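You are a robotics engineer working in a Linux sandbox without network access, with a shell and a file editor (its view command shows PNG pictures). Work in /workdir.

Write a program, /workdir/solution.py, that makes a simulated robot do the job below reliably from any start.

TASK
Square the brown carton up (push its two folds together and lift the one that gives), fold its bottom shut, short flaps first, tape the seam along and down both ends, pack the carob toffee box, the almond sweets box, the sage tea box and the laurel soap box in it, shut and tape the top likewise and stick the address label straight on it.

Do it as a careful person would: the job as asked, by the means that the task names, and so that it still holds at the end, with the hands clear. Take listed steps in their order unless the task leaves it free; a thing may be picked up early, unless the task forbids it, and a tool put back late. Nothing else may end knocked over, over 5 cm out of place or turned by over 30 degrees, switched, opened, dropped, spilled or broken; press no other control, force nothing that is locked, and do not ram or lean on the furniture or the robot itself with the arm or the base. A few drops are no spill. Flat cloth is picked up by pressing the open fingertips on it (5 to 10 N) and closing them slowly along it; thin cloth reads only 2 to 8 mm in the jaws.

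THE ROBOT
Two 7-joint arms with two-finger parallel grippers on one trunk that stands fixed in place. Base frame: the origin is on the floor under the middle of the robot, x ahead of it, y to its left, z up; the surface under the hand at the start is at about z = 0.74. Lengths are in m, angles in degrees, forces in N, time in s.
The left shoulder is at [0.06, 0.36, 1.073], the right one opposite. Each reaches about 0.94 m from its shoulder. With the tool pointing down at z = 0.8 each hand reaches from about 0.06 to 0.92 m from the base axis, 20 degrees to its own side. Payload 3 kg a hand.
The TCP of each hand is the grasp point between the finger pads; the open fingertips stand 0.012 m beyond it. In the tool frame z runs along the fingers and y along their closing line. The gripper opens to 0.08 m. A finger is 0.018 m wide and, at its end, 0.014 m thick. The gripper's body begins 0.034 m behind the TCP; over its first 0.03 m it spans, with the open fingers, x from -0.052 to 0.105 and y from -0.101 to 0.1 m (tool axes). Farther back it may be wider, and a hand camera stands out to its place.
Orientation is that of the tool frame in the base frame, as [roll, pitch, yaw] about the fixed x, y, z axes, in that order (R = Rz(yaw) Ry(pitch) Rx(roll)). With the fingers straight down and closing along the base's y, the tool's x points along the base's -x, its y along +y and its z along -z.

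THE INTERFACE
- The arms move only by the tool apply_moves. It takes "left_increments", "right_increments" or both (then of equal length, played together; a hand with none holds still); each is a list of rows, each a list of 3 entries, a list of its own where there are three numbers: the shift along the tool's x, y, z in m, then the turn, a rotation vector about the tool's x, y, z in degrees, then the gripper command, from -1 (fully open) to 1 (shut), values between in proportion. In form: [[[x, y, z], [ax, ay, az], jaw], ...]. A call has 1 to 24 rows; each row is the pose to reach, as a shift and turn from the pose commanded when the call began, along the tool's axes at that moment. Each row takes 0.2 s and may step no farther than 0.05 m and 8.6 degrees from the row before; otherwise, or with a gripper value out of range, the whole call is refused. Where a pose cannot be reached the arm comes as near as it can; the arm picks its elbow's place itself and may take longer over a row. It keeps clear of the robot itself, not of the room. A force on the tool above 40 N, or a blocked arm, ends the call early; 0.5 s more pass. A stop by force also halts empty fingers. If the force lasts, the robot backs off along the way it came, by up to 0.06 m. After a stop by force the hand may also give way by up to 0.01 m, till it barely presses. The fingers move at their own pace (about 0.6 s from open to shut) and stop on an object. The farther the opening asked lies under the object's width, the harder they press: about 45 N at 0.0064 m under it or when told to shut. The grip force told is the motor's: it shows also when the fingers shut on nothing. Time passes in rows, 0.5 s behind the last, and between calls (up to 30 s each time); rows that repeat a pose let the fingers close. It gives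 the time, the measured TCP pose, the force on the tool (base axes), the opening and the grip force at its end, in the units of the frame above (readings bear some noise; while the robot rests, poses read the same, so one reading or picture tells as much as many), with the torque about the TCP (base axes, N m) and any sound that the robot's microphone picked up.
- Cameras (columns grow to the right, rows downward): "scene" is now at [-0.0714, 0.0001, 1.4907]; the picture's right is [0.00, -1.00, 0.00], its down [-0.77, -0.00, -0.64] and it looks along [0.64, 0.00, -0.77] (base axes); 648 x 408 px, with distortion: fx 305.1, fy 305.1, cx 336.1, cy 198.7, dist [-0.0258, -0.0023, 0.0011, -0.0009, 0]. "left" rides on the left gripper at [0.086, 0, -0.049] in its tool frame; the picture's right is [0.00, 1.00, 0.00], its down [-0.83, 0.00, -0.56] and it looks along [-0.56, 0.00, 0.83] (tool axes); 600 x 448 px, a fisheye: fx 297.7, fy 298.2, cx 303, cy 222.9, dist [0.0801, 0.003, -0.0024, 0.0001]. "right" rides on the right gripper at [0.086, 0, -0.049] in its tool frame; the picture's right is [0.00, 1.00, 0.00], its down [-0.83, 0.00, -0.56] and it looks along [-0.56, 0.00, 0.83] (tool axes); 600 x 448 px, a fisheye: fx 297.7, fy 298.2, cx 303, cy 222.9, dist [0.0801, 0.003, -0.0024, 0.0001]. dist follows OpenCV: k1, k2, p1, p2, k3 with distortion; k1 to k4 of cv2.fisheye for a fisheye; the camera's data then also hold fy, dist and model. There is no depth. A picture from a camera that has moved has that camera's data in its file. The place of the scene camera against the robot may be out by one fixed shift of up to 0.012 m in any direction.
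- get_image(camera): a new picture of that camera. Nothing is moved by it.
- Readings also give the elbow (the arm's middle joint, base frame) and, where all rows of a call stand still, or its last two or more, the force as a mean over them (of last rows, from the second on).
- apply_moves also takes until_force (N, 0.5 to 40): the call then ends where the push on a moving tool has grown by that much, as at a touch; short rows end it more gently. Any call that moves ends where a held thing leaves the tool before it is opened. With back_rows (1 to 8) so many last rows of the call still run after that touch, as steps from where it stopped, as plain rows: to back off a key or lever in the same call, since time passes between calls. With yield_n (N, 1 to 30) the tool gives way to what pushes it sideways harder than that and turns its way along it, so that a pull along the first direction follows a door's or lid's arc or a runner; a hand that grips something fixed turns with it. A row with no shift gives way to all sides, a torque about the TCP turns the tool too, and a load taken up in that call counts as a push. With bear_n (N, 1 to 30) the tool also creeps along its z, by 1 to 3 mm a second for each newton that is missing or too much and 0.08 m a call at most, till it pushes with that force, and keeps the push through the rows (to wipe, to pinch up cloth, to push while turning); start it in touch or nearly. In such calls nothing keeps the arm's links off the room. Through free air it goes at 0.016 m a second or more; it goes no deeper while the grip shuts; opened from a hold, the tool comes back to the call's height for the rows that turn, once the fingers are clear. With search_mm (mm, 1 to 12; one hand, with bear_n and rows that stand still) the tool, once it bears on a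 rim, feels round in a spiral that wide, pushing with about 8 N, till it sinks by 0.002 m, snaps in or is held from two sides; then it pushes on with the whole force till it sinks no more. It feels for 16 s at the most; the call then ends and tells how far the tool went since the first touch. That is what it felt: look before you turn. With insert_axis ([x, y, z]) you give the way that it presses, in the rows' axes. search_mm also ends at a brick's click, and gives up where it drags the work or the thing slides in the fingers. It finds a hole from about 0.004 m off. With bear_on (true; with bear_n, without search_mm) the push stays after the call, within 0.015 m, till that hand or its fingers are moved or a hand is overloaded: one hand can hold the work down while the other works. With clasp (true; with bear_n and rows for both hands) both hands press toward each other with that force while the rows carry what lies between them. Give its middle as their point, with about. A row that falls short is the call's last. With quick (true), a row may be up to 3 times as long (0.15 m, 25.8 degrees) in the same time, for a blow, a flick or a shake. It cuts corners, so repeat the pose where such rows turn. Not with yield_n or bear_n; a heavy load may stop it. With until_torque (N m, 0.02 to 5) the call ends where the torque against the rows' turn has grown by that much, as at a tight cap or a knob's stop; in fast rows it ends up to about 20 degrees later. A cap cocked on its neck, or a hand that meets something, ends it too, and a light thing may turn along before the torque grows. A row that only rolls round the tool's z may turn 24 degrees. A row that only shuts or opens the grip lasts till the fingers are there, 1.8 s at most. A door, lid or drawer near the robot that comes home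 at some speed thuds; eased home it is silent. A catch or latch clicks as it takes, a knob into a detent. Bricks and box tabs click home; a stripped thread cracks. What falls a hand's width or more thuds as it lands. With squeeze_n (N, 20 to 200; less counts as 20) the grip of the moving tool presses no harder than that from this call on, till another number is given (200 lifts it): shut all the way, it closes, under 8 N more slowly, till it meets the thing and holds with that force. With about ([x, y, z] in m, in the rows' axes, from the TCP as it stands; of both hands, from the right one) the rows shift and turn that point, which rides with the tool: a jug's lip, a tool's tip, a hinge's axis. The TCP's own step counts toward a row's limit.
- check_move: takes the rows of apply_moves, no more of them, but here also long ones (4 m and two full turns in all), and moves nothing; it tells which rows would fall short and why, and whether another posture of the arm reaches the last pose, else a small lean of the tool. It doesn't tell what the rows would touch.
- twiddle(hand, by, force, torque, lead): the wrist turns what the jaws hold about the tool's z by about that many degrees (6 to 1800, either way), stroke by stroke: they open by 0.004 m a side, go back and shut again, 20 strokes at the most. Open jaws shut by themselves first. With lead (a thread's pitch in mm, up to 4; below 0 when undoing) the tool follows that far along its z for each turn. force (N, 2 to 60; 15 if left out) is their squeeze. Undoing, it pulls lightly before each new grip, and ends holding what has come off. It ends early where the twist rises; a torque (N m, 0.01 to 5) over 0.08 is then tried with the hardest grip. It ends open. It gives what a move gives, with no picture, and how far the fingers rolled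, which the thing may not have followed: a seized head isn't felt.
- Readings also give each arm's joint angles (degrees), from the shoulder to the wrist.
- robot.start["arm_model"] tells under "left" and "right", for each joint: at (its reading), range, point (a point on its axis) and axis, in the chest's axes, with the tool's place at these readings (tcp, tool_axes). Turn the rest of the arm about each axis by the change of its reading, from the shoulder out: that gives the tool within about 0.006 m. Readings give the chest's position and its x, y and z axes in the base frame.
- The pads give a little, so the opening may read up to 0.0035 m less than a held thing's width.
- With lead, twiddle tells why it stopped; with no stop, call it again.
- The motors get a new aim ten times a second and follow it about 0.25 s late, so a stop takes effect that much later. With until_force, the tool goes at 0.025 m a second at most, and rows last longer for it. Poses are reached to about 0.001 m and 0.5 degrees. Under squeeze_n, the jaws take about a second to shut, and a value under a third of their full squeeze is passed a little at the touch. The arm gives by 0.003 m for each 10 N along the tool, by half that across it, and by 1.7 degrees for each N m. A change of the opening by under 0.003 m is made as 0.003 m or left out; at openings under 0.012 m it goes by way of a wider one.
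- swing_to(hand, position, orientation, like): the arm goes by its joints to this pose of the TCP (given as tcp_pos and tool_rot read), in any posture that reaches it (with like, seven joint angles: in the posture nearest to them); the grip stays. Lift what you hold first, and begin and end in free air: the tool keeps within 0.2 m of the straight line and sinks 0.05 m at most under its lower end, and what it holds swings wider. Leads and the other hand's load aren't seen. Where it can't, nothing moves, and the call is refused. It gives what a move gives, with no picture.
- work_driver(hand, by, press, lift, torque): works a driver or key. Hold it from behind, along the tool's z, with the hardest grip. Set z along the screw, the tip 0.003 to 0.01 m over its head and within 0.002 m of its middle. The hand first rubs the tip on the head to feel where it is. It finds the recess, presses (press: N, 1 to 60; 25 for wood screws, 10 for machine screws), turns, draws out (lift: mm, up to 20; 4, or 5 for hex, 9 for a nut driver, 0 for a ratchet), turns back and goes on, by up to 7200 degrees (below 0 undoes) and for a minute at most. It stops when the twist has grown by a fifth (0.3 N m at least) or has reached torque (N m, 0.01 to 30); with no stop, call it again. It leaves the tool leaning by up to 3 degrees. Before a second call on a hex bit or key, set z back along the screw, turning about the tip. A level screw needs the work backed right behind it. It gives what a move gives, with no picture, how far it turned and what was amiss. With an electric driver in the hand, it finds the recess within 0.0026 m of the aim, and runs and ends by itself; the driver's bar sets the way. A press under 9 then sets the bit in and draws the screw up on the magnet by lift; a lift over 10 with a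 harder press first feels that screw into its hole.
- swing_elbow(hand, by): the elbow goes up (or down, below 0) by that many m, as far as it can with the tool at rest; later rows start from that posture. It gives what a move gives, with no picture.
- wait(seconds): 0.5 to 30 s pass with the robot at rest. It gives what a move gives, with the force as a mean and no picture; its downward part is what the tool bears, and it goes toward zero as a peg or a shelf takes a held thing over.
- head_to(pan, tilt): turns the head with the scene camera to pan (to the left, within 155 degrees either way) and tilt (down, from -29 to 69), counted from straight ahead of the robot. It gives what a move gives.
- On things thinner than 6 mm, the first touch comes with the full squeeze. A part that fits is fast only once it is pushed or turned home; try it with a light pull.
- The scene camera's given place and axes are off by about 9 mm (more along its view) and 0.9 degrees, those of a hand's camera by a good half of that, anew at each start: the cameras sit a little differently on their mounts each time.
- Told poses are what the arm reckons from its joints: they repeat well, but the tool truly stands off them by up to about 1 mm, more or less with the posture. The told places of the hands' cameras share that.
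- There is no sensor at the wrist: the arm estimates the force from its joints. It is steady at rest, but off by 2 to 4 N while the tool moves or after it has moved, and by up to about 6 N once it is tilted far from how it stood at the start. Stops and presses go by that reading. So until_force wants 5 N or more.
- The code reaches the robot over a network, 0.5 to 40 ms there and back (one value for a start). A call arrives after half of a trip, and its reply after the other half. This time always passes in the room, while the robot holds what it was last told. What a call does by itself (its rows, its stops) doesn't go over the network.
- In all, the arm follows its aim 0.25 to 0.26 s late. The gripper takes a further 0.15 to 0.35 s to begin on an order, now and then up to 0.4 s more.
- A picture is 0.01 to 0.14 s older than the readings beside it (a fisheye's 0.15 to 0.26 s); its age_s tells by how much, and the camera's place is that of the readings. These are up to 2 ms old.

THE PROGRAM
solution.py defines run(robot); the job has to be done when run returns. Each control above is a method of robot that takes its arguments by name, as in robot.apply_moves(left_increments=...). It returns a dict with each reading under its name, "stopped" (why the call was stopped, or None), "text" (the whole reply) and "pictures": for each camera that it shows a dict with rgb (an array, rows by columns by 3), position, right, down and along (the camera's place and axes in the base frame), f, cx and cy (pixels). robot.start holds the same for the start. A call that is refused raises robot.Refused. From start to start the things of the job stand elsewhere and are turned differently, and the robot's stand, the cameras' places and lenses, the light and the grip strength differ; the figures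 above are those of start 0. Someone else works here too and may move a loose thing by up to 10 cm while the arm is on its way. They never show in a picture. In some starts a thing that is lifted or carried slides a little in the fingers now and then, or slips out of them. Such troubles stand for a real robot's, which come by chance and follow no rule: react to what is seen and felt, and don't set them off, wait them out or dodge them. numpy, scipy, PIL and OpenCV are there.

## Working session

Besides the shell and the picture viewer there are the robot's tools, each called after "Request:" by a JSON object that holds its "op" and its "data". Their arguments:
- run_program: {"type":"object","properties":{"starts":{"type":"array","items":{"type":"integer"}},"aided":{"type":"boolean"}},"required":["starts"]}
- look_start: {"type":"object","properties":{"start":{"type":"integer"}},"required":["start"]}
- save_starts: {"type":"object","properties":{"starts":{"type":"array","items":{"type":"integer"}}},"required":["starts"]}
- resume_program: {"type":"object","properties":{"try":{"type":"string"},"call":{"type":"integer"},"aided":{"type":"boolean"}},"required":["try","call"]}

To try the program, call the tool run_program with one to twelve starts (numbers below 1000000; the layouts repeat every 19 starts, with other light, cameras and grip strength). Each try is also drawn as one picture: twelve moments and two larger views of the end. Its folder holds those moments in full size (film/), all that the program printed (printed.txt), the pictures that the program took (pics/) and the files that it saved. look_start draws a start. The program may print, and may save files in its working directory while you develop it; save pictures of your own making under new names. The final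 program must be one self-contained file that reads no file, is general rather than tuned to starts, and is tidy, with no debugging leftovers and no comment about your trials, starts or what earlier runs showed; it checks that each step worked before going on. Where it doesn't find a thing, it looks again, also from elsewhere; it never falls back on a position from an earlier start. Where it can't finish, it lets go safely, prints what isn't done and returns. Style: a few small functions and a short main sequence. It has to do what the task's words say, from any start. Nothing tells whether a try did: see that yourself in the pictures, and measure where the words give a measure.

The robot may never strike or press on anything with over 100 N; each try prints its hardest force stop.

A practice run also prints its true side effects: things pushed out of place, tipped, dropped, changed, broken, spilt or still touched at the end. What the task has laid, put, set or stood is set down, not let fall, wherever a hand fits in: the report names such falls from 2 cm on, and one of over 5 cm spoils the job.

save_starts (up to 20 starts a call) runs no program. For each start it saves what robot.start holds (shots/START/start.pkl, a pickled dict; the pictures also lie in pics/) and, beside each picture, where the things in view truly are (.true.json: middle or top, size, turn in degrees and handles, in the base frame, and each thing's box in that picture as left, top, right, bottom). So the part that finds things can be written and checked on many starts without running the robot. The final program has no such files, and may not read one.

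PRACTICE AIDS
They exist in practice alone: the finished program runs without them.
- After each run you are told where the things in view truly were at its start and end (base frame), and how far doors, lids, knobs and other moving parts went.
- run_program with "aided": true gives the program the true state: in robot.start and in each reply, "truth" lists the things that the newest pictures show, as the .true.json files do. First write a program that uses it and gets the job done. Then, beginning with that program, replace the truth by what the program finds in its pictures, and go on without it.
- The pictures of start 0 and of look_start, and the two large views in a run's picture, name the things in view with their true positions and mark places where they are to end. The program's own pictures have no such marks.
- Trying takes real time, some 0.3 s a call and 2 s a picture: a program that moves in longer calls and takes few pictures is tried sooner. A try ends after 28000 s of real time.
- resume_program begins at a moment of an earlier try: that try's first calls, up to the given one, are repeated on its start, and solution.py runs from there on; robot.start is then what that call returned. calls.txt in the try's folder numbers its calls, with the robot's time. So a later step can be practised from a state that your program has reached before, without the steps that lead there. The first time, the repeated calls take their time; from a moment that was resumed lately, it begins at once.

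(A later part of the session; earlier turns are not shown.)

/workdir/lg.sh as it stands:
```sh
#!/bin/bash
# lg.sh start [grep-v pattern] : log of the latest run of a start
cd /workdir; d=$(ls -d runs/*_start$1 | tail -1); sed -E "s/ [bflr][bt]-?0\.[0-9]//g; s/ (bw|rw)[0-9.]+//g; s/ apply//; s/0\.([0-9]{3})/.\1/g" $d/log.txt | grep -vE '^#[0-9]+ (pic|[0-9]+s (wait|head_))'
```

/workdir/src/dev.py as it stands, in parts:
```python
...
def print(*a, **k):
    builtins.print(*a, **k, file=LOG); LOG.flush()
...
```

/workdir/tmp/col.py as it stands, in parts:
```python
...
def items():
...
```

```bash
cd /workdir && cat src/reach.py src/layout.py && cat tmp/lib.py
```

```text
def clearance(balls, blocks):
    """Least distance of balls (x, y, z, radius along the last axis) from blocks (pose, half sizes)."""
    least = np.full(balls.shape[:-2], 1.0)
    for place, half in blocks:
        over = np.abs((balls[..., :3] - place[:3, 3]) @ place[:3, :3]) - half
        distance = np.linalg.norm(np.maximum(over, 0), axis=-1) + np.minimum(over.max(-1), 0)
        least = np.minimum(least, (distance - balls[..., 3]).min(-1))
    return least


def apart(one, other):
    """Least distance between two sets of balls."""
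    distance = np.linalg.norm(one[..., :, None, :3] - other[..., None, :, :3], axis=-1)
    return (distance - one[..., :, None, 3] - other[..., None, :, 3]).min((-1, -2))


HAND_BALLS = np.array([[0, y, -0.058, 0.03] for y in (-0.072, -0.025, 0.025, 0.072)]
                      + [[0, -0.072, -0.085, 0.03], [0, 0.072, -0.085, 0.03], [0, -0.07, -0.13, 0.028],
                         [-0.032, 0, -0.061, 0.025], [0.094, 0, -0.064, 0.023], [0, -0.03, -0.008, 0.02], [0, 0.03, -0.008, 0.02]])
WRIST_BALLS = np.array([[0, 0, -0.24, 0.052], [0, 0, -0.185, 0.05], [0, 0, -0.13, 0.047]])
ROOM = [(pose([0.6, 0, TABLE - 0.1]), np.array([0.4, 1.0, 0.1])), (pose([-0.15, 0, 1.0]), np.array([0.1, 0.15, 0.6]))]


def carried(balls, p, R):
    """Balls given in the tool's frame, for many tool poses."""
    centres = p[:, None] + balls[:, :3] @ R.transpose(0, 2, 1)
    return np.concatenate([centres, np.broadcast_to(balls[:, 3:], (len(p), len(balls), 1))], -1)


class Linkage:
    """Kinematics of one arm, for many postures at once."""

    def __init__(self, start, hand):
        model = start["arm_model"][hand]
        chest = pose(start["chest position"], np.array(start["chest axes"]).T)
        self.zero = np.array(model["at"], float)
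        self.limits = np.array(model["range"], float).T
        self.axes = np.array([unit(chest[:3, :3] @ a) for a in model["axis"]])
        self.points = np.array(model["point"]) @ chest[:3, :3].T + chest[:3, 3]
        self.tool = chest @ pose(model["tcp"], Rotation.from_matrix(np.array(model["tool_axes"]).T).as_matrix())
        self.cross = np.array([np.cross(np.eye(3), a) for a in self.axes])
        self.side = SIDE[hand]
        self.load = HAND_BALLS

    def forward(self, q):
        """Tool position, tool rotation, and each joint's axis and point."""
        angle = np.radians(q - self.zero)[..., None, None]
        spins = np.eye(3) + np.sin(angle) * self.cross + (1 - np.cos(angle)) * (self.cross @ self.cross)
        R, t, axes, points = np.tile(np.eye(3), (len(q), 1, 1)), np.zeros((len(q), 3)), [], []
        for i in range(7):
            axes.append(R @ self.axes[i])
            points.append(R @ self.points[i] + t)
            R = R @ spins[:, i]
            t = points[-1] - R @ self.points[i]
        return R @ self.tool[:3, 3] + t, R @ self.tool[:3, :3], np.stack(axes, 1), np.stack(points, 1)

    def toward(self, q, T, rounds):
        """Least joint motion toward a tool pose, as the arm makes it; also what is left of the way."""
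        for _ in range(rounds):
            p, R, axes, points = self.forward(q)
            miss = np.hstack([T[:3, 3] - p, Rotation.from_matrix(T[:3, :3] @ R.transpose(0, 2, 1)).as_rotvec()])
            J = np.concatenate([np.cross(axes, p[:, None] - points), axes], 2)
            step = J @ np.linalg.solve(J.transpose(0, 2, 1) @ J + 1e-4 * np.eye(6), miss[..., None])
            step = np.degrees(step[..., 0])
            q = np.clip(q + step * np.minimum(1, 15 / (np.abs(step).max(1, keepdims=True) + 1e-9)), *self.limits)
        return q, np.linalg.norm(miss * [1, 1, 1, 0.2, 0.2, 0.2], axis=1)

    def balls(self, q):
        """Balls that wrap the arm (the first 11), the hand and its load."""
        p, R, axes, points = self.forward(q.reshape(-1, 7))
        shoulder, elbow, wrist = points[:, 1], points[:, 3], points[:, 4]
        bulge = 0.065 * self.side * axes[:, 5]
        parts = [(shoulder + s * (elbow - shoulder), 0.08) for s in (0, 0.5, 1)]
        parts += [(elbow + s * (wrist - elbow), 0.065) for s in (0.25, 0.5, 1)]
        parts += [(elbow + s * (wrist - elbow) + bulge, 0.05) for s in (0.75, 1)]
        arm = np.stack([np.column_stack([c, np.full(len(p), r)]) for c, r in parts], 1)
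        return np.concatenate([arm, carried(np.vstack([WRIST_BALLS, self.load]), p, R)], 1).reshape(*q.shape[:-1], -1, 4)

    def clear(self, q, blocks):
        """Mark for the room left around postures: above 0 is safe, 1 is ample."""
        balls = self.balls(q)
        arm, hand = balls[..., :11, :], balls[..., 11:, :]
        return np.min([clearance(arm, ROOM + blocks) / 0.04, clearance(hand, blocks) / 0.02, apart(arm[..., :3, :], hand) / 0.03], 0)

    def follow(self, q, path, blocks):
        """Postures at a path's poses from each first posture, and a mark for each."""
        track, mark = [q], np.ones(len(q))
        for A, B in zip(path, path[1:]):
            distance, angle = gap(A, B)
            count = int(np.ceil(max(distance / 0.03, angle / 6) - 1e-3))
            for i in range(count):
                before, T = q, blend(A, B, (i + 1) / count)
                q, miss = self.toward(q, T, 3)
                late = (miss > 0.0005) & (mark > 0)
                if late.any():
                    q[late], miss[late] = self.toward(q[late], T, 4)
                room = np.minimum(q - self.limits[0], self.limits[1] - q).min(1)
                mark = np.min([mark, (room - 1) / 15, 1 - miss / 0.002, self.clear(q, blocks), 2 - np.abs(q - before).max(1) / 18], 0)
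            track.append(q)
        return np.stack(track, 1), mark

    def postures(self, T, count=150):
        """Postures of all kinds that put the tool at a pose."""
        low, high = [-100, -50, -100, 60, -160, 0, -205], [100, 70, 100, 165, 160, 130, 115]
        q, miss = self.toward(np.random.default_rng(0).uniform(low, high, (count, 7)), T, 30)
        q = q[(miss <= max(0.001, miss.min())) & ((np.abs(q[:, 2]) < 120) | (miss == miss.min()))]
        return q[np.unique(np.round(q / [20, 999, 20, 999, 60, 999, 90]), axis=0, return_index=True)[1]]

    def raised(self, T):
        """The pose above another from which a swing cannot bring the hand or its load down on anything."""
        wide = (np.linalg.norm(self.load[:, :2], axis=1) + self.load[:, 3]).max()
        out = (T[:3, 3] - 0.2 * T[:3, 2] - self.points[1]) * (X + Y)
        return shifted(T, max(0.0, 1.02 + wide - T[2, 3]) * Z + max(0.0, 0.33 - np.linalg.norm(out)) * unit(out))

    def options(self, now, path, blocks, passed, anew):
        """Ways to the start of a path (straight, overhead, then swings) and tracks along it, with marks and costs."""
        p, R = self.forward(now[None])[:2]
        here, first = pose(p[0], R[0]), path[0]
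        up, over = self.raised(here), self.raised(first)
        ways, marks = self.follow(now[None], [here] + leg(here, first, 14), blocks)
        costs = np.zeros(1)
        if anew:
            rise, risen = self.follow(now[None], [here] + leg(here, up, 3), blocks)
            high, mark = self.follow(rise[:, -1], [up] + leg(up, over, 8) + leg(over, first, 3), blocks)
            q = self.postures(first)
            down, lowered = self.follow(q, [first] + leg(first, over, 3), blocks)
            across = rise[0, -1] + np.linspace(0, 1, 9)[1:-1, None] * (down[:, -1:] - rise[0, -1])
            swung = np.concatenate([np.repeat(rise, len(q), 0), across, down[:, ::-1]], 1)
            ways, marks = np.vstack([ways, np.hstack([rise, high[:, 1:]]), swung]), np.r_[marks, np.minimum(np.r_[mark, lowered], risen)]
            costs = np.r_[0, 0.03, 0.12 + 0.0003 * np.abs(q - now).sum(1)]
        tracks, followed = self.follow(ways[:, -1], path, blocks)
        marks = np.min([marks, followed, self.clear(ways[:, 1:], blocks + passed).min(1)], 0)
        elbows = self.forward(tracks.reshape(-1, 7))[3][:, 3, 2].reshape(len(tracks), -1)
        return ways, tracks, marks, costs + 0.001 * np.abs(tracks[:, 0, 2]) + 3 * np.maximum(0, 1.22 - elbows.min(1))


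def at_level(F, z):
    return hovering(F, z - F[2, 3])


def blocks_of(name, T):
    """Blocks (pose and half sizes) that wrap a thing."""
    if name in BOXES:
        parts = [([0, 0, -BOXES[name][2] / 2], np.array(BOXES[name]) / 2)]
    elif name == "label":
        parts = [([0.026, 0, -0.0375], [0.06, 0.06, 0.0375]), ([0, 0, 0], [0.057, 0.038, 0.001])]
    elif name == "tape gun":
        parts = [([0.037, 0.009, 0], [0.05, 0.05, 0.029]), ([0.115, -0.035, 0], [0.04, 0.027, 0.029]), ([-0.08, -0.017, 0], [0.06, 0.012, 0.018])]
    else:
        return [(T @ pose([0.068, 0, 0.133], turn(Y, 27)), np.array([0.003, 0.21, 0.15]))]
    return [(T @ pose(middle), np.array(half)) for middle, half in parts]


def block_around(F, solids):
    corners = placed(np.linalg.inv(F), solids.reshape(-1, 3))
    return F @ pose((corners.max(0) + corners.min(0)) / 2), np.ptp(corners, axis=0) / 2


def thinned(balls):
    return balls[np.unique(np.round(balls / 0.015), axis=0, return_index=True)[1]]


def swept(steps, load=HAND_BALLS):
    """Balls that wrap the hands and wrists all along a course; the load is the right hand's."""
    balls = []
    for hand in HANDS:
        path = [step[hand] for step in steps if hand in step]
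        poses = np.array([T for A, B in zip(path[:1] + path, path) for T in leg(A, B, 1 + int(gap(A, B)[0] / 0.02))]).reshape(-1, 4, 4)
        balls.append(carried(np.vstack([WRIST_BALLS, load if hand == "right" else HAND_BALLS]), poses[:, :3, 3], poses[:, :3, :3]).reshape(-1, 4))
    return thinned(np.vstack(balls))


def crust(shapes):
    """Small balls all over the panels of some shapes of the carton."""
    solids = np.concatenate(shapes)
    shares = np.stack(np.meshgrid(np.linspace(0, 1, 9), [0.5], np.linspace(0, 1, 4)), -1).reshape(-1, 3)
    points = (solids[:, :1] + shares @ (solids[:, [4, 2, 1]] - solids[:, :1])).reshape(-1, 3)
    return thinned(np.column_stack([points, np.full(len(points), 0.004)]))


def moved(balls, F):
    return np.column_stack([placed(F, balls[:, :3]), balls[:, 3]])


def standing_up(F, square=80):
    middle = F @ pose(0.075 * np.cos(np.radians(square)) * X)
    return both(rolling_over, at_level(middle, 0.819), at_level(F, ON_FLAPS + 0.002), 0.104, 20)


def tipping(W, quarter):
    """Courses for the first or second quarter of turning the carton over; for the second it is held nearer its open end."""
    start, end = [([0, 0, ON_FLAPS], [0, 0, ON_END + 0.001]), ([0.022, 0, ON_END], [0, 0, ON_BOTTOM + 0.024])][quarter]
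    A, B = (at_level(W, 0) @ level(*place, 90) for place in (start, end))
    return [joined(rolling_over("left", A, B, 0.079, lean), rolling_over("right", A, B, 0.079, 35 + 11 * quarter, 40)) for lean in (72, 60)]


def opening_courses(F, W):
    return [opening(F), overbending(F, 24), standing_up(F), both(carrying, at_level(F, BOTTOM_RIM), at_level(W, BOTTOM_RIM))]


def closing_courses(W):
    rims = [at_level(W, z) for z in (BOTTOM_RIM, TOP_RIM)]
    return [tipping(W, 0)[0], tipping(W, 1)[0]] + [steps for C in rims for steps in (both(splaying, C), both(short_folding, C, 0.014), long_folding(C))] + [both(creasing, rims[0])]


def taping_courses(W):
    return [sum(taping(at_level(W, z)).values(), []) for z in (BOTTOM_RIM, TOP_RIM)]


def opening_zone():
    """The room that hands and carton take up while it is squared up and stood on end, about its lowest wall."""
    F = level(0, 0, TABLE, 0)
    shapes = [lying(0, 0, 0, a) for a in range(2, 135, 12)] + [panels(pose(0.88 * Z, turn(X, a)), 90) for a in range(0, 91, 15)]
    return np.vstack([crust(shapes + [panels(pose(ON_FLAPS * Z), 90)]), swept(sum(opening_courses(F, F)[:3], []))])


def closing_zone():
    """The room that hands and carton take up while it is shut, turned over and packed, about its middle."""
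    W = level(0, 0, TABLE, 0)
    shapes = [panels(pose(z * Z), 90, (a, 0, a, 0), lower) for z, lower in ((ON_FLAPS, 0), (ON_BOTTOM, 90)) for a in (-100, -50)]
    shapes += [panels(pose(z * Z, turn(Y, a)), 90, (90,) * 4) for z, a in [(0.89, a) for a in range(0, -181, -15)] + [(ON_END, -90)]]
    return np.vstack([crust(shapes), *map(swept, closing_courses(W)), *(swept(steps, gun_balls()) for steps in taping_courses(W))])


def flat_zone(route):
    """The room that the flat carton takes up along a route."""
    poses = route[:1] + [F for A, B in zip(route, route[1:]) for F in leg(A, B, 6)]
    rim = np.array([[x, y, 0.008, 0.004] for x in np.linspace(-0.1, 0.25, 15) for y in np.linspace(-0.12, 0.12, 11) if abs(y) > 0.11 or abs(x - 0.075) > 0.17])
    return np.array([moved(rim, F) for F in poses])


def room_for(zone, F, blocks):
    """The least distance between some blocks and a zone that is given about a frame on the table."""
    back = np.linalg.inv(at_level(F, 0))
    return float(clearance(zone, [(back @ place, half) for place, half in blocks]))


def footing(table, F, length, width):
    """How far the corners of a rectangle about a frame are inside the table's edge."""
    return min(inside(table, p) for p in placed(F, (CORNERS[::2] - 0.5) * [length, width, 0]))


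def first_workable(options, worth, works, what):
    """The best of some options that passes a costly test."""
    ranked = sorted(((worth(option), k) for k, option in enumerate(options)), reverse=True)
    for value, k in ranked[:40]:
        if works(options[k]):
            return options[k]
    raise Failed(f"there is no room to {what}")


def reachable(arms, courses, load=HAND_BALLS):
    """Whether the arms could follow all of some courses once the boxes are out of the way."""
    before, arms.links["right"].load = arms.links["right"].load, load
    able = all(arms.plan(steps, ("carton", *BOXES), 0.1)[0] > 0 for steps in courses)
    arms.links["right"].load = before
    return able


def fixtures(arms):
    return blocks_without(arms, "carton", *BOXES)


def blocks_without(arms, *names):
    return [block for name, blocks in arms.blocks.items() if name not in names for block in blocks]


def choose_bench(arms, table, places):
    """Where on the table the carton is shut, packed and labelled."""
    zone, fixed = closing_zone(), fixtures(arms)
    visits = [swept(peeling("left", places["label"], 1)), swept(grasping("right", places["tape gun"] @ GRIP, 0.045))]

    def worth(W):
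        x, y = W[:2, 3]
        carton = [(hovering(W, 0.06), np.array([LONG, WIDE, 0.06]))]
        room = min(0.035, room_for(zone, W, fixed), footing(table, W, 0.2, 0.15) + 0.01, *(clearance(balls, carton) for balls in visits))
        return room - 0.1 * abs(x - 0.48) - 0.03 * abs(y + 0.16) - 0.3 * max(0, abs(y + 0.16) - 0.08) - 4e-4 * abs(bearing(W[:, 0]) + 145 + 220 * (x - 0.48))

    options = [level(x, y, TABLE, 215 - 220 * (x - 0.48) + askew) for x in np.arange(0.36, 0.57, 0.02) for y in np.arange(-0.3, 0, 0.02) for askew in (-6, 0, 6)]
    return first_workable(options, worth, lambda W: reachable(arms, taping_courses(W), gun_balls()) and reachable(arms, closing_courses(W)), "shut the carton")


def choose_opening(arms, table, flat, bench):
    """Where the carton is squared up: where it lies, if that will do."""
    zone, fixed = opening_zone(), fixtures(arms)

    def worth(F):
        x, y = F[:2, 3]
        cramped = 0.1 * max(0, 0.46 - x) + 0.3 * max(0, 0.41 - x) + 0.2 * max(0, y + 0.1) + 3e-4 * abs(bearing(F[:, 0]) + 85)
        room = min(0.018, room_for(zone, F, fixed), footing(table, F, 0.2, 0.15) + 0.01)
        return room - cramped - 0.02 * gap(F, bench)[0] - 0.02 * gap(F, flat)[0] + 0.004 * (F is flat)

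    options = [flat] + [level(x, y, TABLE, yaw) for x in np.arange(0.36, 0.57, 0.02) for y in np.arange(-0.34, 0, 0.015) for yaw in (-78, -85, -92)]
    return first_workable(options, worth, lambda F: reachable(arms, opening_courses(F, bench)), "square the carton up")


def drags(F, G):
    return [both(dragging, F, G, askew) for askew in (0, 25, -25)]


def choose_route(arms, table, flat, goal):
    """The poses through which the flat carton is dragged to a goal."""
    fixed = fixtures(arms)

    def through(*stops):
        return [flat] + [F for A, B in zip(stops, stops[1:]) for F in leg(A, B, 1 + int(gap(A, B)[1] / 65))]

    def worth(route):
        room = np.minimum(clearance(flat_zone(route), fixed), 0.02)
        borne = min(0.1, *(inside(table, placed(F, 0.075 * X)) for F in route[1:]))
        return room[2:].min() + room.mean() + borne - sum(0.004 + 0.03 * gap(A, B)[0] for A, B in zip(route, route[1:]))

    def works(route):
        return all(any(reachable(arms, [steps]) for steps in drags(F, G)) for F, G in zip(route, route[1:]))

    aside = [(x, y, 0) for x in np.arange(-0.12, 0.13, 0.03) for y in np.arange(-0.12, 0.13, 0.03)]
    vias = [shifted(blend(flat, goal, share), shift) for share in (0, 0.33, 0.67, 1) for shift in aside]
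    return first_workable([through(flat, goal)] + [through(flat, via, goal) for via in vias], worth, works, "drag the carton")


def needed_room(route, bench):
    """Balls over the part of the table that has to be free of boxes."""
    slide = [panels(at_level(F, ON_FLAPS), 90) for F in leg(route[-1], bench, 5)]
    strokes = [swept(steps) for F, G in zip(route, route[1:]) for steps in drags(F, G)]
    balls = np.vstack([moved(opening_zone(), at_level(route[-1], 0)), moved(closing_zone(), at_level(bench, 0)), crust(slide), *strokes, *flat_zone(route)[1:]])
    return balls[balls[:, 2] - balls[:, 3] < TABLE + 0.06]


def parking_spots(arms, table, name, needed, bench):
    """Free places for a box, with room for the fingers around it, the handiest first."""
    others = blocks_without(arms, name)
    spots = [level(x, y, TABLE + BOXES[name][2], 0) for x in np.arange(0.2, 0.8, 0.02) for y in np.arange(-0.1, 0.6, 0.02)]
    spots = [B for B in spots if inside(table, B[:2, 3]) > 0.06 and clearance(needed, blocks_of(name, B)) > 0.03]
    spots = [B for B in spots if clearance(moved(np.array([[0, 0, 0, 0.07], [0, 0.08, 0.07, 0.05], [0, -0.08, 0.07, 0.05]]), B), others) > 0.01]
    return sorted(spots, key=lambda B: gap(B, shifted(bench, 0.4 * Y))[0] + 3 * max(0, 0.37 - np.hypot(*(B[:2, 3] - arms.links["left"].points[1, :2]))))


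def grip_room(others, B):
    """How much room the hand has to take a box from above."""
    return max(float(clearance(swept(grasping("left", G, 0.078)), others)) for G in box_grips(B))


def choose_nudge(arms, table, name, B):
    """The shift that frees a box that stands too near something, and the turns of the hand that fit in there."""
    others = blocks_without(arms, name)
    body = crust([[(CORNERS[:, [0, 2, 1]] - [0.5, 0.5, 1]) * BOXES[name]]])

    def worth(shift):
        passing = min(float(clearance(moved(body, shifted(B, share * shift)), others)) for share in (0.3, 0.6, 1))
        return min(0.02, grip_room(others, shifted(B, shift))) + min(0.01, passing) + min(0.06, inside(table, B[:3, 3] + shift)) - 0.05 * np.linalg.norm(shift)

    shift = max((r * turn(Z, a)[:, 0] for r in (0.03, 0.05, 0.08) for a in range(0, 360, 20)), key=worth)
    return shift, sorted(range(0, 360, 20), key=lambda yaw: -clearance(swept(nudging("left", B, shift, yaw)), others))[:4]
import json,glob,pickle,sys,os
exec(open('/workdir/src/motion.py').read()); exec(open('/workdir/src/reach.py').read()); exec(open('/workdir/src/camera.py').read()); exec(open('/workdir/src/arms.py').read())
np.set_printoptions(precision=4,suppress=True,linewidth=180)
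def shot(png):
    d=json.load(open(png[:-4]+'.json')); d['rgb']=cv2.imread(png)[:,:,::-1].copy(); return d
def view(png): return View(shot(png),png[:-4].split('_')[-1])
def ortho(v,o,ex,ey,xr,yr,res=.0005,grid=.02):
    xs=np.arange(xr[0],xr[1],res); ys=np.arange(yr[1],yr[0],-res)
    P=np.asarray(o)+xs[None,:,None]*np.asarray(ex)+ys[:,None,None]*np.asarray(ey)
    im=cv2.remap(v.rgb,v.pixels(P),None,cv2.INTER_LINEAR).astype(np.uint8)[:,:,::-1].copy()
    if grid:
        ov=im.copy()
        for g in np.arange(np.ceil(xr[0]/grid),xr[1]/grid):
            c=int(round((g*grid-xr[0])/res)); cv2.line(ov,(c,0),(c,im.shape[0]),(255,255,0),1); cv2.putText(im,'%d'%round(g*grid*1000),(c+2,10),0,.35,(0,255,255),1);cv2.putText(ov,'%d'%round(g*grid*1000),(c+2,10),0,.35,(0,255,255),1)
        for g in np.arange(np.ceil(yr[0]/grid),yr[1]/grid):
            c=int(round((yr[1]-g*grid)/res)); cv2.line(ov,(0,c),(im.shape[1],c),(255,255,0),1); cv2.putText(im,'%d'%round(g*grid*1000),(2,c-2),0,.35,(0,255,255),1);cv2.putText(ov,'%d'%round(g*grid*1000),(2,c-2),0,.35,(0,255,255),1)
        im=cv2.addWeighted(im,.75,ov,.25,0)
    return im
def lastrun(): return sorted(glob.glob('/workdir/runs/*'))[-1]
def runpics(d=None,pat=''): return [f for f in sorted(glob.glob((d or lastrun())+'/pics/*'+pat+'.png')) if '/000_' not in f]
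exec(open('/workdir/src/strokes.py').read())

S0=pickle.load(open('/workdir/shots/2/start.pkl','rb'))
class Dry:
    def __init__(s): s.start=S0
    def wait(s,**k): return dict(S0)
def dry(ql=None,qr=None):
    a=Arms(Dry())
    for h,q in (('left',ql),('right',qr)):
        if q is not None:
            a.reading[h+'_joint angles']=list(q); p,R=a.links[h].forward(np.array(q,float)[None])[:2]; a.aimed[h]=pose(p[0],R[0])
    return a
def leaflet(x,y,yaw=0): return (pose([x,y,.74],turn(Z,yaw))@pose([.068,0,.133],turn(Y,27)),np.array([.003,.21,.15]))
def from_run(run,n):
    log=pickle.load(open(glob.glob('/workdir/runs/%03d_*'%run)[0]+'/log.pkl','rb')); o=[l for l in log if l[0]<=n and 't' in l[2]][-1][2]
    return dry(o['left_joint angles'],o['right_joint angles'])
def trace(a,h,steps,q=None):
    L=a.links[h]; q=(a.joints(h) if q is None else np.array(q,float))[None]
    p,R=L.forward(q)[:2]; last=pose(p[0],R[0])
    for st in steps:
        if h in st:
            t,m=L.follow(q,[last,st[h]],list(a.blocks.values())); q=t[:,-1]; last=st[h]; print(h,last[:3,3].round(3),q[0].round(),m.round(2))
exec(open('/workdir/src/sight.py').read()); exec(open('/workdir/src/layout.py').read())
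def truth(n):
    T={}
    for c in ('scene','left','right'):
        t=json.load(open(f'/workdir/shots/{n}/pics/000_{c}.true.json')); t=t if isinstance(t,list) else t.get('things',t); T.update({x['name']:x for x in t})
    return T
def err(P,t,off=0,mod=360):
    if P is None: return 'NONE'
    if t is None: return '?%.2f,%.2f,%d'%(*P[:2,3],bearing(P[:,0]))
    return '%d,%d,%d'%(*np.round((P[:2,3]-t['centre'][:2])*1000),round((bearing(P[:,0])-t['yaw']-off+mod/2)%mod-mod/2))
def parts(L,q,path,blocks=()):
    out=[]; k=0
    for k,(A,B) in enumerate(zip(path,path[1:])):
        d,an=gap(A,B); c=int(np.ceil(max(d/.03,an/6)))
        for i in range(c):
            b=q; q,miss=L.toward(q,blend(A,B,(i+1)/c),3); bl=L.balls(q); arm,hand=bl[:,:11],bl[:,11:]
            out.append((k+1,np.column_stack([(np.minimum(q-L.limits[0],L.limits[1]-q)-1)/15,1-miss/.002,clearance(arm,ROOM+list(blocks))/.04,clearance(hand,list(blocks))/.02,apart(arm[:,:3],hand)/.03,2-np.abs(q-b).max(1)/18]),q))
    return out
NM=['j1','j2','j3','j4','j5','j6','j7','miss','room','hand','self','jump']
def why(L,path,blocks=(),count=400):
    q=L.postures(path[0],count)
    if not len(q): return -9,'none'
    o=parts(L,q,path,blocks); M=np.array([x[1] for x in o]); best=M.min((0,2)).argmax(); m=M[:,best]; t,c=np.unravel_index(m.argmin(),m.shape)
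    return max(m.min(),-9),'%s@%d'%(NM[c],o[t][0])
def duo(a,steps,blocks=(),count=300):
    """best joint mark ignoring the approach, with the reason"""
    res={}
    for h,L in a.links.items():
        path=[[s[h] for s in steps if h in s][0]]
        for s in steps: path.append(s.get(h,path[-1]))
        q=L.postures(path[0],count)
        if not len(q): return -9,h[0]+':none'
        tr,m=L.follow(q,path,list(blocks)); k=np.argsort(-m)[:20]
        if m.max()<0: w=why(L,path,blocks,count); return w[0],h[0]+':'+w[1]
        res[h]=(L.balls(tr[k]),m[k],tr[k],path)
    l,r=res['left'],res['right']; D=apart(l[0][:,None],r[0][None]); B=(D.min(-1)+.01)/.04
    M=np.minimum(np.minimum.outer(l[1],r[1]),B); i,j=np.unravel_index(M.argmax(),M.shape)
    if B[i,j]<=M[i,j]:
        t=D[i,j].argmin(); d=np.linalg.norm(l[0][i,t,:,None,:3]-r[0][j,t,None,:,:3],axis=-1)-l[0][i,t,:,None,3]-r[0][j,t,None,:,3]
        return M[i,j],'b@%d:%d-%d'%(t,*np.unravel_index(d.argmin(),d.shape))
    h,k=('left',i) if l[1][i]<r[1][j] else ('right',j)
    o=parts(a.links[h],res[h][2][k,:1],res[h][3],blocks); Mm=np.array([x[1][0] for x in o]); t,c=np.unravel_index(Mm.argmin(),Mm.shape)
    return M[i,j],'%s:%s@%d'%(h[0],NM[c],o[t][0])
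def restore(run,k,call=None):
    st=pickle.load(open(f'/workdir/runs/{run}/state{k:02d}.pkl','rb')); log=pickle.load(open(f'/workdir/runs/{run}/log.pkl','rb'))
    o=[l for l in log if l[0]<=(call or st['call']) and 't' in l[2]][-1][2]
    class D:
        start=st['first']
        def wait(s,**k): return dict(o)
    a=Arms(D()); a.blocks=st['blocks']; return a,st['scene']
def blame(a,steps,touched=('carton',)):
    for name,bl in a.blocks.items():
        if name not in touched:
            c=float(clearance(swept(steps),bl))
            if c<.03: print('  near',name,round(c,3))
    print('  duo',duo(a,steps,blocks_without(a,*touched)))
```

```bash
cd /workdir && for s in 13 0 5; do echo "== $s"; ./lg.sh $s | awk '/STEP 6/,0' | cut -c1-190 | head -60; done
```

```text
== 13
STEP 6 tape call 259 t 425.9
#260 430s R[.519 -.569 .864] F[0.1 0.1 0.9] w12 bb46.6 fb42.7 lb86.4 rb86.8
  ready 0 / 1 3.57 r0l0 0s
  note tape g (.557,-.542,3) err[6 2] 0.5
#263 433s R[.522 -.560 .863] F[0.0 1.0 0.8] w45 bb46.6 bt1.1 fb42.7 lb86.4 rb86.8
#264 434s R[.522 -.560 .823] F[-0.1 0.5 1.3] w45 bb46.6 bt1.1 fb42.7 lb86.4 rb86.8
#265 436s R[.522 -.560 .773] F[1.3 0.8 0.2] w45 bb46.6 bt1.1 fb42.7 lb86.4 rb86.8
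#266 438s R[.522 -.560 .773] F[0.8 0.7 1.3] w22 bb46.6 bt1.1 fb42.7 lb86.4 rb86.8
#267 439s R[.522 -.560 .812] F[-1.1 3.4 -5.2] w22 bb46.6 bt1.1 fb42.7 lb86.4 rb86.8
#268 442s R[.522 -.561 1.050] F[0.4 1.2 -5.0] w22 bb46.6 bt1.1 fb42.7 lb86.4 rb86.8
#269 448s R[.633 -.055 1.187] F[2.3 4.0 -6.3] w22 bb46.6 bt1.1 fb42.7 lb86.4 rb86.8
#270 451s L[.429 -.195 1.041] F[-0.3 0.2 -0.6] w12 bb46.6 bt1.1 fb42.7 lb86.4 rb86.8
  ready 0 / 1 3.42 r0l0 2s
  look (.469,-.167,-143) [90 24 86 47 86] sh0.88 err[-5 -1] yaw-0.7 tilt90 bb47 fb43 lb86 lw90 rb87 1s
#275 455s L[.426 -.200 .943] F[0.5 -0.3 6.3] w64 bb64.0 fb67.3 lb88.2 lw89.9 rb88.2
#276 456s L[.427 -.201 .923] F[1.3 0.4 13.0] w63 bb89.5 fb90.0 lb89.7 lw89.9 rb89.7
#277 459s R[.597 -.077 1.036] F[1.3 3.7 -7.4] w22 bb89.8 fb90.0 lb89.7 lw89.9 rb89.7
#278 461s R[.587 -.084 1.036] F[5.8 6.8 -6.1] w22 bb89.8 fb90.0 lb89.7 lw89.9 rb89.7 heard: rip
#279 466s R[.536 -.122 1.097] F[-0.8 5.5 -7.1] w22 bb89.9 fb90.1 lb89.8 lw89.9 rb89.8 heard: rip
#280 468s L[.291 -.051 .971] F[0.5 -1.7 -1.9] w64 bb87.5 fb87.3 ft2.0 lb89.5 lw89.9 rb89.5 heard: rip
#281 472s R[.404 -.220 1.098] F[1.7 3.9 1.9] w22 bb87.6 fb87.3 ft2.0 lb89.5 rb89.5 heard: rip, rip, rip, rip
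#282 474s L[.471 -.066 .999] F[0.6 -1.6 0.0] w64 bb87.6 fb87.3 ft2.0 lb89.5 lw89.9 rb89.5
#283 477s L[.520 -.131 .929] F[0.5 -0.1 -0.2] w64 bb87.6 fb87.3 lb89.5 lw89.9 rb89.5
#284 478s L[.520 -.132 .924] F[-0.2 -0.7 14.2] w64 bb87.6 fb87.3 lb89.5 lw89.9 rb89.5
#285 483s R[.299 -.298 1.059] F[0.7 3.9 -5.0] w22 bb87.6 fb87.3 lb89.5 lw89.9 rb89.5
#286 485s R[.284 -.310 1.027] F[2.9 1.6 -3.1] w25 bb87.6 fb87.3 lb89.5 lw89.9 rb89.5 the right upper arm leant on something, up to 7 N
#287 488s R[.283 -.309 .970] F[-0.2 1.8 -5.4] w25 bb87.6 fb87.3 lb89.5 lw89.9 rb89.5 the right upper arm leant on something, up to 5 N heard: snap
#288 491s R[.310 -.289 .999] F[0.6 3.9 -7.5] w25 bb87.6 fb87.4 lb89.5 lw89.9 rb89.5
#289 496s L[.519 -.131 1.040] F[1.4 -0.8 -1.4] w64 R[.326 -.278 1.186] F[1.3 3.9 -6.0] w23 bb87.6 fb87.4 lb89.5 lw89.9 rb89.5
#290 500s R[.519 -.560 .971] F[-0.2 0.8 -6.4] w22 bb87.6 fb87.4 lb89.5 lw89.9 rb89.5
  ready 0 / 1 3.55 r0l0 0s
#292 502s R[.523 -.560 .834] F[-1.1 2.6 -5.4] w22 bb87.6 fb87.4 lb89.5 lw89.9 rb89.5
#293 504s R[.523 -.560 .785] F[-0.3 1.1 -1.9] w22 bb87.6 fb87.4 lb89.5 lw89.9 rb89.5
#294 506s R[.523 -.561 .775] F[-0.8 1.6 -1.3] w22 bb87.6 fb87.4 lb89.5 lw89.9 rb89.5
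#295 507s R[.523 -.560 .774] F[-1.2 1.2 -1.8] w50 bb87.6 fb87.4 lb89.5 lw89.9 rb89.5
#296 508s R[.523 -.561 .824] F[0.5 -0.1 -0.5] w50 bb87.6 fb87.4 lb89.5 lw89.9 rb89.5
#297 509s R[.523 -.560 .890] F[0.1 2.5 -1.0] w50 bb87.6 fb87.4 lb89.5 lw89.9 rb89.5
  note tape g (.555,-.541,4) err[4 1] 1.6
  look (.473,-.165,-144) [89 94 90 90 90] sh0.80 err[0 -2] yaw0.1 tilt90 bb88 fb87 lb90 lw90 rb90 1s
STEP 7 turn_over call 302 t 510.2
#303 517s L[.383 -.045 1.035] F[2.2 1.4 -0.4] w64 bb87.6 fb87.4 ft1.7 lb89.5 lw89.9 rb89.5
#304 522s R[.558 -.285 1.137] F[0.0 0.7 -2.4] w50 bb87.6 fb87.4 ft1.7 lb89.5 lw89.9 rb89.5
#305 524s R[.558 -.285 1.035] F[0.2 2.6 -1.9] w50 bb87.6 fb87.4 ft1.7 lb89.5 lw89.9 rb89.5
  ready 1 / 2 3.48 l0r1 3s
  look (.471,-.168,-144) [90 89 90 87 90] sh0.76 err[-3 -3] yaw-0.5 tilt90 bb88 fb87 lb90 lw90 rb90 1s
#310 528s L[.386 -.059 .895] F[1.9 0.4 0.3] w42 R[.551 -.280 .895] F[-0.6 2.2 -2.0] w42 bb87.6 fb87.4 ft1.7 lb89.5 lw89.9 rb89.5
#311 529s L[.397 -.075 .865] F[0.6 2.3 -1.3] w42 R[.540 -.265 .865] F[-1.0 1.2 -0.8] w42 bb87.6 fb87.4 ft1.7 lb89.5 lw89.9 rb89.5
#312 531s L[.412 -.096 .864] F[-0.5 5.2 0.0] w42 R[.525 -.245 .865] F[4.7 -3.7 -1.2] w42 bb87.6 fb87.4 lb89.5 lw89.9 rb89.5
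#313 535s L[.424 -.088 .929] F[0.5 3.4 -1.0] w42 R[.526 -.238 .909] F[0.9 7.3 -2.1] w42 bb87.6 fb87.4 lb89.5 lw89.9 rb89.5 stopped in row 21 (left hand): the force on the tool passed its lim
run:1527 turn_over:1337 work:1317 play:287
['3.55 r0l0'] [0.84, 0.82, 0.88, 0.8, 0.76]
END 316 in turn_over Failed('a move was stopped (stopped in row 21 (left hand): the force on the tool passed its limit at 43 N (the readings are from after the stop); the commanded pose is n
== 0
STEP 6 tape call 244 t 409.9
#245 416s R[.505 -.664 1.019] F[-0.1 -0.7 2.9] w14 bb49.0 fb41.9 lb88.5 rb88.6
#246 418s R[.503 -.664 .862] F[-1.5 0.6 0.9] w14 bb49.0 fb41.9 lb88.5 rb88.6
  ready 0 / 1 3.55 r1l0 0s
  note tape g (.540,-.633,-9) err[-5 2] -0.9
  NOT POISED []
#249 420s R[.502 -.643 .863] F[-0.2 -0.3 1.2] w14 bb49.0 fb41.9 lb88.5 rb88.6
  ready 0 / 1 3.58 r0l0 0s
  note tape g (.541,-.633,-8) err[-4 2] -0.4
#252 422s R[.503 -.644 .863] F[-0.3 2.1 0.2] w44 bb49.0 bt1.9 fb41.9 lb88.5 rb88.6
#253 423s R[.503 -.645 .823] F[-2.1 0.9 0.6] w44 bb49.0 bt1.9 fb41.9 lb88.5 rb88.6
#254 425s R[.503 -.645 .773] F[-2.1 1.6 1.4] w44 bb49.0 bt1.9 fb41.9 lb88.5 rb88.6
#255 427s R[.503 -.644 .773] F[-1.7 0.3 2.1] w22 bb49.0 bt1.9 fb41.9 lb88.5 rb88.6
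#256 428s R[.502 -.645 .813] F[0.7 1.7 -5.1] w22 bb49.0 bt1.9 fb41.9 lb88.5 rb88.6
#257 431s R[.504 -.644 1.050] F[-1.7 1.1 -2.9] w22 bb49.0 bt1.9 fb41.9 lb88.5 rb88.6
#258 435s R[.503 -.646 1.214] F[-0.2 -0.7 -4.0] w22 bb49.0 bt1.9 fb41.9 lb88.5 rb88.6
#259 439s swing R[.652 -.117 1.214] F[-3.6 1.9 -1.6] w22 bb49.0 bt1.9 fb41.9 lb88.5 rb88.6
#260 440s R[.650 -.117 1.186] F[-3.2 0.1 -3.2] w22 bb49.0 bt1.9 fb41.9 lb88.5 rb88.6
  enter right True dq [ 1 -1 -2  0  1  1 -1] [-35  47  61  76  42  97  79]
#261 443s L[.442 -.247 1.042] F[-0.1 0.6 -1.5] w12 bb49.0 bt1.9 fb41.9 lb88.5 rb88.6
  ready 0 / 1 3.16 r2l0 2s
  look (.486,-.218,-147) [88 43 79 47 86] sh0.65 err[-6 -1] yaw1.0 tilt90 bb49 fb42 lb88 lw88 rb89 1s
#266 447s L[.441 -.248 .944] F[-1.3 -0.2 4.9] w64 bb64.7 fb66.1 lb89.1 lw87.5 rb89.0
#267 449s L[.441 -.248 .923] F[1.7 0.7 12.2] w64 bb89.7 fb90.0 lb89.7 lw87.4 rb89.7
#268 452s R[.620 -.136 1.036] F[-0.5 1.0 0.1] w22 bb89.8 fb90.0 lb89.7 lw87.4 rb89.7
#269 453s R[.610 -.142 1.036] F[3.9 5.4 -2.1] w22 bb89.8 fb90.0 lb89.7 lw87.4 rb89.7
#270 458s R[.556 -.175 1.103] F[0.4 4.9 13.7] w23 bb90.3 fb90.3 lb90.0 lw87.5 rb90.0 heard: rip, rip
#271 461s L[.316 -.089 .970] F[0.8 -0.1 -0.8] w65 bb90.3 fb90.3 lb90.0 lw87.4 rb90.0 heard: rip
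#272 465s R[.419 -.265 1.103] F[1.1 1.4 23.9] w22 bb90.3 fb90.3 lb90.0 rb90.0 heard: rip, rip, rip, rip
#273 467s L[.495 -.117 1.000] F[0.2 -0.7 -0.8] w65 bb90.3 fb90.3 lb90.0 lw87.4 rb90.0
#274 469s L[.538 -.184 .930] F[0.2 1.6 -0.1] w65 bb90.3 fb90.3 lb90.0 lw87.4 rb90.0
#275 470s L[.538 -.185 .922] F[-1.4 1.5 12.2] w65 bb90.3 fb90.3 lb90.0 lw87.4 rb90.0
#276 476s R[.308 -.336 1.061] F[-1.6 -0.1 8.4] w22 bb90.3 fb90.3 lb90.0 lw87.4 rb90.0
#277 478s R[.292 -.348 1.028] F[-5.3 -1.5 10.5] w24 bb90.3 fb90.3 lb90.0 lw87.4 rb90.0 the right upper arm leant on something, up to 12 N
#278 480s R[.293 -.348 .974] F[-4.2 -2.5 19.2] w31 bb90.3 fb90.3 lb90.0 lw87.4 rb90.0 heard: rip, rip
#279 483s R[.321 -.330 1.004] F[-4.8 -3.8 23.2] w33 bb90.3 fb90.3 lb90.0 lw87.4 rb90.0 heard: rip
run:1527 tape:1381 play:287
['3.50 l0r0'] [0.7, 0.68, 0.74, 0.82, 0.65]
END 282 in tape Failed('a move was stopped (fell short)')
== 5
STEP 6 tape call 264 t 437.9
#265 440s R[.517 -.254 1.137] F[0.1 -1.3 -0.8] w12 bb49.2 bt1.8 fb42.0 lb88.4 rb88.6
#266 444s swing R[.420 -.549 1.137] F[-1.9 -0.6 1.0] w12 bb49.2 bt1.8 fb42.0 lb88.4 rb88.6
#267 445s R[.420 -.548 .864] F[-1.0 0.4 -0.2] w12 bb49.2 fb42.0 lb88.4 rb88.6
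  enter right True dq [0 0 0 0 0 0 0] [-20 -31  -7 140  -1  65 -32]
  ready 0 / 1 3.37 l0r2 0s
  note tape g (.455,-.530,7) err[-4 -1] 1.0
#270 448s R[.421 -.551 .863] F[-1.6 0.1 -1.2] w44 bb49.2 bt1.8 fb42.0 lb88.4 rb88.6
#271 449s R[.421 -.551 .823] F[-1.8 -0.7 -0.7] w44 bb49.2 bt1.8 fb42.0 lb88.4 rb88.6
#272 451s R[.421 -.551 .773] F[-1.3 -0.3 -0.9] w44 bb49.2 bt1.8 fb42.0 lb88.4 rb88.6
#273 452s R[.421 -.551 .773] F[-1.3 0.3 -1.1] w22 bb49.2 bt1.8 fb42.0 lb88.4 rb88.6
#274 454s R[.422 -.551 .813] F[-2.0 0.7 -5.0] w22 bb49.2 bt1.8 fb42.0 lb88.4 rb88.6
#275 458s R[.421 -.551 1.050] F[-2.1 -0.1 -5.6] w22 bb49.2 bt1.8 fb42.0 lb88.4 rb88.6
#276 461s R[.420 -.550 1.215] F[-1.9 -0.8 -4.5] w22 bb49.2 bt1.8 fb42.0 lb88.4 rb88.6
#277 465s swing R[.651 -.077 1.215] F[-0.9 -1.5 -4.5] w22 bb49.2 bt1.8 fb42.0 lb88.4 rb88.6
#278 466s R[.651 -.077 1.185] F[-1.2 -1.1 -3.0] w22 bb49.2 bt1.8 fb42.0 lb88.4 rb88.6
  enter right True dq [ 1 -1 -1  0  1  0 -1] [-23  38  44  77  55  98  74]
#279 469s L[.437 -.200 1.042] F[1.4 2.7 0.9] w12 bb49.2 bt1.8 fb42.0 lb88.4 rb88.6
  ready 0 / 1 3.20 r2l0 2s
  look (.481,-.173,-150) [88 42 86 52 86] sh0.71 err[-5 1] yaw-0.4 tilt90 bb49 fb42 lb88 lw88 rb89 1s
#284 473s L[.433 -.201 .944] F[1.1 2.7 6.7] w64 bb64.8 fb65.7 lb89.0 lw87.6 rb89.0
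#285 475s L[.434 -.202 .923] F[0.4 0.7 13.5] w63 bb89.6 fb90.0 lb89.7 lw87.5 rb89.7
#286 478s R[.618 -.097 1.036] F[0.2 -1.4 -3.9] w22 bb89.8 fb90.0 lb89.7 lw87.5 rb89.7
#287 479s R[.608 -.104 1.036] F[3.4 2.4 -3.9] w22 bb89.8 fb90.0 lb89.7 lw87.5 rb89.7
#288 484s R[.553 -.135 1.099] F[2.2 1.2 -1.3] w25 bb90.1 fb90.3 lb90.0 lw87.5 rb90.0
#289 486s L[.316 -.038 .971] F[0.6 1.2 1.9] w64 bb50.1 fb49.7 lb86.9 lw89.9 rb86.9
#290 490s R[.410 -.220 1.098] F[-1.1 0.3 -3.4] w22 bb47.2 fb48.4 ft1.3 lb86.8 lw89.9 rb86.8
#291 492s L[.494 -.073 1.000] F[-0.9 1.4 1.3] w64 bb47.2 fb48.0 ft1.3 lb86.8 lw89.9 rb86.7
#292 495s L[.534 -.142 .929] F[0.6 1.5 1.2] w64 bb47.2 fb48.0 ft1.3 lb86.8 lw89.9
#293 496s L[.534 -.142 .915] F[0.1 1.0 1.2] w64 bb47.2 fb48.0 ft1.3 lb86.8 lw89.9
#294 502s R[.298 -.285 1.058] F[-2.0 -0.3 -3.7] w22 bb47.2 fb48.0 ft1.3 lb86.8 lw89.9
#295 504s R[.281 -.295 1.028] F[-1.6 -6.4 6.7] w22 bb47.2 fb48.0 ft5.7 lb86.8 lw89.9
#296 506s R[.281 -.294 .970] F[-0.9 -2.2 -3.8] w24 bb47.2 fb47.9 lb86.8 lw89.9
#297 509s R[.310 -.278 .999] F[-1.6 0.5 -4.6] w22 bb47.2 fb47.9 lb86.8 lw89.9
#298 514s L[.535 -.142 1.039] F[0.5 1.2 0.7] w64 R[.327 -.268 1.186] F[-0.8 -1.5 -5.3] w22 bb47.2 fb47.9 lb86.8 lw89.9 rb86.7
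#299 518s R[.421 -.550 .970] F[-1.5 -1.0 -4.0] w22 bb47.2 fb47.9 lb86.8 lw89.9 rb86.7
  ready 0 / 1 3.60 r0l0 0s
#301 522s R[.420 -.551 .835] F[-0.8 -0.4 -6.2] w22 bb47.2 fb47.9 lb86.8 lw89.9 rb86.7
#302 524s R[.421 -.551 .785] F[-3.7 -1.1 -1.4] w22 bb47.2 fb47.9 lb86.8 lw89.9 rb86.7
#303 525s R[.421 -.550 .775] F[-3.4 -1.8 -2.8] w22 bb47.2 fb47.9 lb86.8 lw89.9 rb86.7
#304 526s R[.421 -.550 .774] F[-2.8 -1.6 -0.7] w50 bb47.2 fb47.9 lb86.8 lw89.9 rb86.7
#305 527s R[.421 -.551 .824] F[-1.4 -0.3 -1.1] w50 bb47.2 fb47.9 lb86.8 lw89.9 rb86.7
#306 529s R[.421 -.552 .890] F[-1.5 -0.3 -0.3] w50 bb47.2 fb47.9 lb86.8 lw89.9 rb86.7
  note tape g (.459,-.529,8) err[-3 -1] 0.5
#312 536s L[.518 .401 1.138] F[0.3 0.8 0.1] w64 lw89.9
#313 539s R[.520 -.401 1.137] F[-3.0 0.3 0.6] w50 bb47.2 lb86.8 lw89.9
  WITHDRAW [] [0.14, 0.22, 0.1]
#317 542s L[.518 .400 1.138] F[0.3 0.5 1.1] w64 bb47.2 lb86.8 lw89.9
#318 543s R[.520 -.401 1.137] F[-2.9 0.2 0.3] w50 bb47.2 lb86.8 lw89.9
  WITHDRAW [] [0.21, 0.2, 0.08]
run:1527 tape:1384 look:1185
[] [0.2, 0.28, 0.21, 0.2, 0.08]
END 321 in tape Failed('the carton does not look as it should')
```

```bash
cd /workdir && cat > tmp/g1.py <<'E'
exec(open('/workdir/tmp/lib.py').read())
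for s,calls in ((5,(272,274,286,287,288,289)),(13,(265,267,277,278,279,286))):
    log=pickle.load(open(f'runs/060_start{s}/log.pkl','rb'))
    for n,name,o in log:
        if n in calls:
            print(s,n,o['right_torque'],o['right_gripper_force'])
            for t in o.get('truth',[]):
                if 'tape' in t['name'] or t['name']=='brown carton': print('   ',{a:b for a,b in t.items() if a!='box'})
E
python3 tmp/g1.py | cut -c1-260
```

```text
5 272 [0.0, -0.18, 0.2] 0.0
    {'name': 'brown carton', 'centre': [0.447, -0.105, 0.861], 'size': [0.2, 0.091, 0.004], 'yaw': -150.0, 'tilt': 90, 'foot_top_z': [0.816, 0.907]}
    {'name': 'red tape gun', 'centre': [0.459, -0.529, 0.769], 'size': [0.307, 0.125, 0.058], 'yaw': 6.0, 'tilt': 0, 'foot_top_z': [0.74, 0.798], 'handles': [[0.368, -0.556, 0.769]]}
5 274 [-0.18, -0.07, -0.03] 27.0
    {'name': 'brown carton', 'centre': [0.447, -0.105, 0.861], 'size': [0.2, 0.091, 0.004], 'yaw': -150.0, 'tilt': 90, 'foot_top_z': [0.816, 0.907]}
    {'name': 'red tape gun', 'centre': [0.46, -0.53, 0.808], 'size': [0.307, 0.125, 0.058], 'yaw': 7.0, 'tilt': 0, 'foot_top_z': [0.778, 0.838], 'handles': [[0.369, -0.558, 0.809]]}
5 286 [-0.06, -0.16, 0.37] 26.9
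    {'name': 'brown carton', 'centre': [0.446, -0.103, 0.861], 'size': [0.2, 0.091, 0.004], 'yaw': -149.0, 'tilt': 90, 'foot_top_z': [0.816, 0.907]}
    {'name': 'red tape gun', 'centre': [0.625, -0.076, 0.995], 'size': [0.307, 0.125, 0.058], 'yaw': 122.0, 'tilt': 105, 'foot_top_z': [0.839, 1.151], 'handles': [[0.623, -0.105, 1.086]]}
5 287 [0.55, -0.68, 0.01] 26.6
    {'name': 'brown carton', 'centre': [0.446, -0.103, 0.861], 'size': [0.2, 0.091, 0.004], 'yaw': -149.0, 'tilt': 90, 'foot_top_z': [0.816, 0.907]}
    {'name': 'red tape gun', 'centre': [0.617, -0.082, 0.996], 'size': [0.307, 0.125, 0.058], 'yaw': 110.0, 'tilt': 104, 'foot_top_z': [0.838, 1.155], 'handles': [[0.61, -0.113, 1.086]]}
5 288 [0.56, -0.69, -0.01] 27.3
    {'name': 'brown carton', 'centre': [0.446, -0.103, 0.861], 'size': [0.2, 0.091, 0.004], 'yaw': -149.0, 'tilt': 90, 'foot_top_z': [0.816, 0.907]}
    {'name': 'red tape gun', 'centre': [0.572, -0.107, 1.065], 'size': [0.307, 0.125, 0.058], 'yaw': 66.0, 'tilt': 103, 'foot_top_z': [0.897, 1.233], 'handles': [[0.543, -0.15, 1.145]]}
5 289 [0.1, -0.16, 0.19] 27.0
    {'name': 'brown carton', 'centre': [0.384, 0.011, 0.861], 'size': [0.2, 0.091, 0.004], 'yaw': 172.0, 'tilt': 90, 'foot_top_z': [0.816, 0.907]}
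    {'name': 'red tape gun', 'centre': [0.566, -0.111, 1.058], 'size': [0.307, 0.125, 0.058], 'yaw': 87.0, 'tilt': 104, 'foot_top_z': [0.894, 1.222], 'handles': [[0.55, -0.147, 1.144]]}
13 265 [-0.09, 0.22, -0.03] 0.1
    {'name': 'brown carton', 'centre': [0.427, -0.102, 0.861], 'size': [0.2, 0.091, 0.004], 'yaw': -144.0, 'tilt': 90, 'foot_top_z': [0.816, 0.907]}
    {'name': 'red tape gun', 'centre': [0.551, -0.544, 0.769], 'size': [0.307, 0.125, 0.058], 'yaw': 2.0, 'tilt': 0, 'foot_top_z': [0.74, 0.798], 'handles': [[0.458, -0.563, 0.769]]}
13 267 [-0.35, 0.18, -0.22] 33.9
    {'name': 'brown carton', 'centre': [0.427, -0.102, 0.861], 'size': [0.2, 0.091, 0.004], 'yaw': -144.0, 'tilt': 90, 'foot_top_z': [0.816, 0.907]}
    {'name': 'red tape gun', 'centre': [0.55, -0.542, 0.808], 'size': [0.307, 0.125, 0.058], 'yaw': 3.0, 'tilt': 1, 'foot_top_z': [0.777, 0.84], 'handles': [[0.458, -0.563, 0.81]]}
13 277 [-0.07, 0.35, 0.2] 33.8
    {'name': 'brown carton', 'centre': [0.426, -0.101, 0.861], 'size': [0.2, 0.091, 0.004], 'yaw': -144.0, 'tilt': 90, 'foot_top_z': [0.816, 0.907]}
    {'name': 'red tape gun', 'centre': [0.609, -0.063, 1.007], 'size': [0.307, 0.125, 0.058], 'yaw': 134.0, 'tilt': 90, 'foot_top_z': [0.853, 1.16], 'handles': [[0.595, -0.074, 1.1]]}
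13 278 [0.39, -0.48, 0.18] 34.0
    {'name': 'brown carton', 'centre': [0.426, -0.102, 0.862], 'size': [0.2, 0.091, 0.004], 'yaw': -144.0, 'tilt': 90, 'foot_top_z': [0.816, 0.908]}
    {'name': 'red tape gun', 'centre': [0.6, -0.07, 1.007], 'size': [0.307, 0.125, 0.058], 'yaw': 45.0, 'tilt': 90, 'foot_top_z': [0.851, 1.163], 'handles': [[0.583, -0.083, 1.1]]}
13 279 [-0.12, 0.34, 0.26] 33.8
    {'name': 'brown carton', 'centre': [0.426, -0.101, 0.861], 'size': [0.2, 0.091, 0.004], 'yaw': -144.0, 'tilt': 90, 'foot_top_z': [0.816, 0.907]}
    {'name': 'red tape gun', 'centre': [0.551, -0.106, 1.071], 'size': [0.307, 0.125, 0.058], 'yaw': 38.0, 'tilt': 90, 'foot_top_z': [0.909, 1.233], 'handles': [[0.525, -0.126, 1.16]]}
13 286 [-0.3, 0.75, 0.38] 33.8
    {'name': 'brown carton', 'centre': [0.426, -0.102, 0.861], 'size': [0.2, 0.091, 0.004], 'yaw': -144.0, 'tilt': 90, 'foot_top_z': [0.816, 0.907]}
    {'name': 'red tape gun', 'centre': [0.305, -0.285, 1.018], 'size': [0.307, 0.125, 0.058], 'yaw': 45.0, 'tilt': 93, 'foot_top_z': [0.863, 1.174], 'handles': [[0.249, -0.338, 1.074]]}
```

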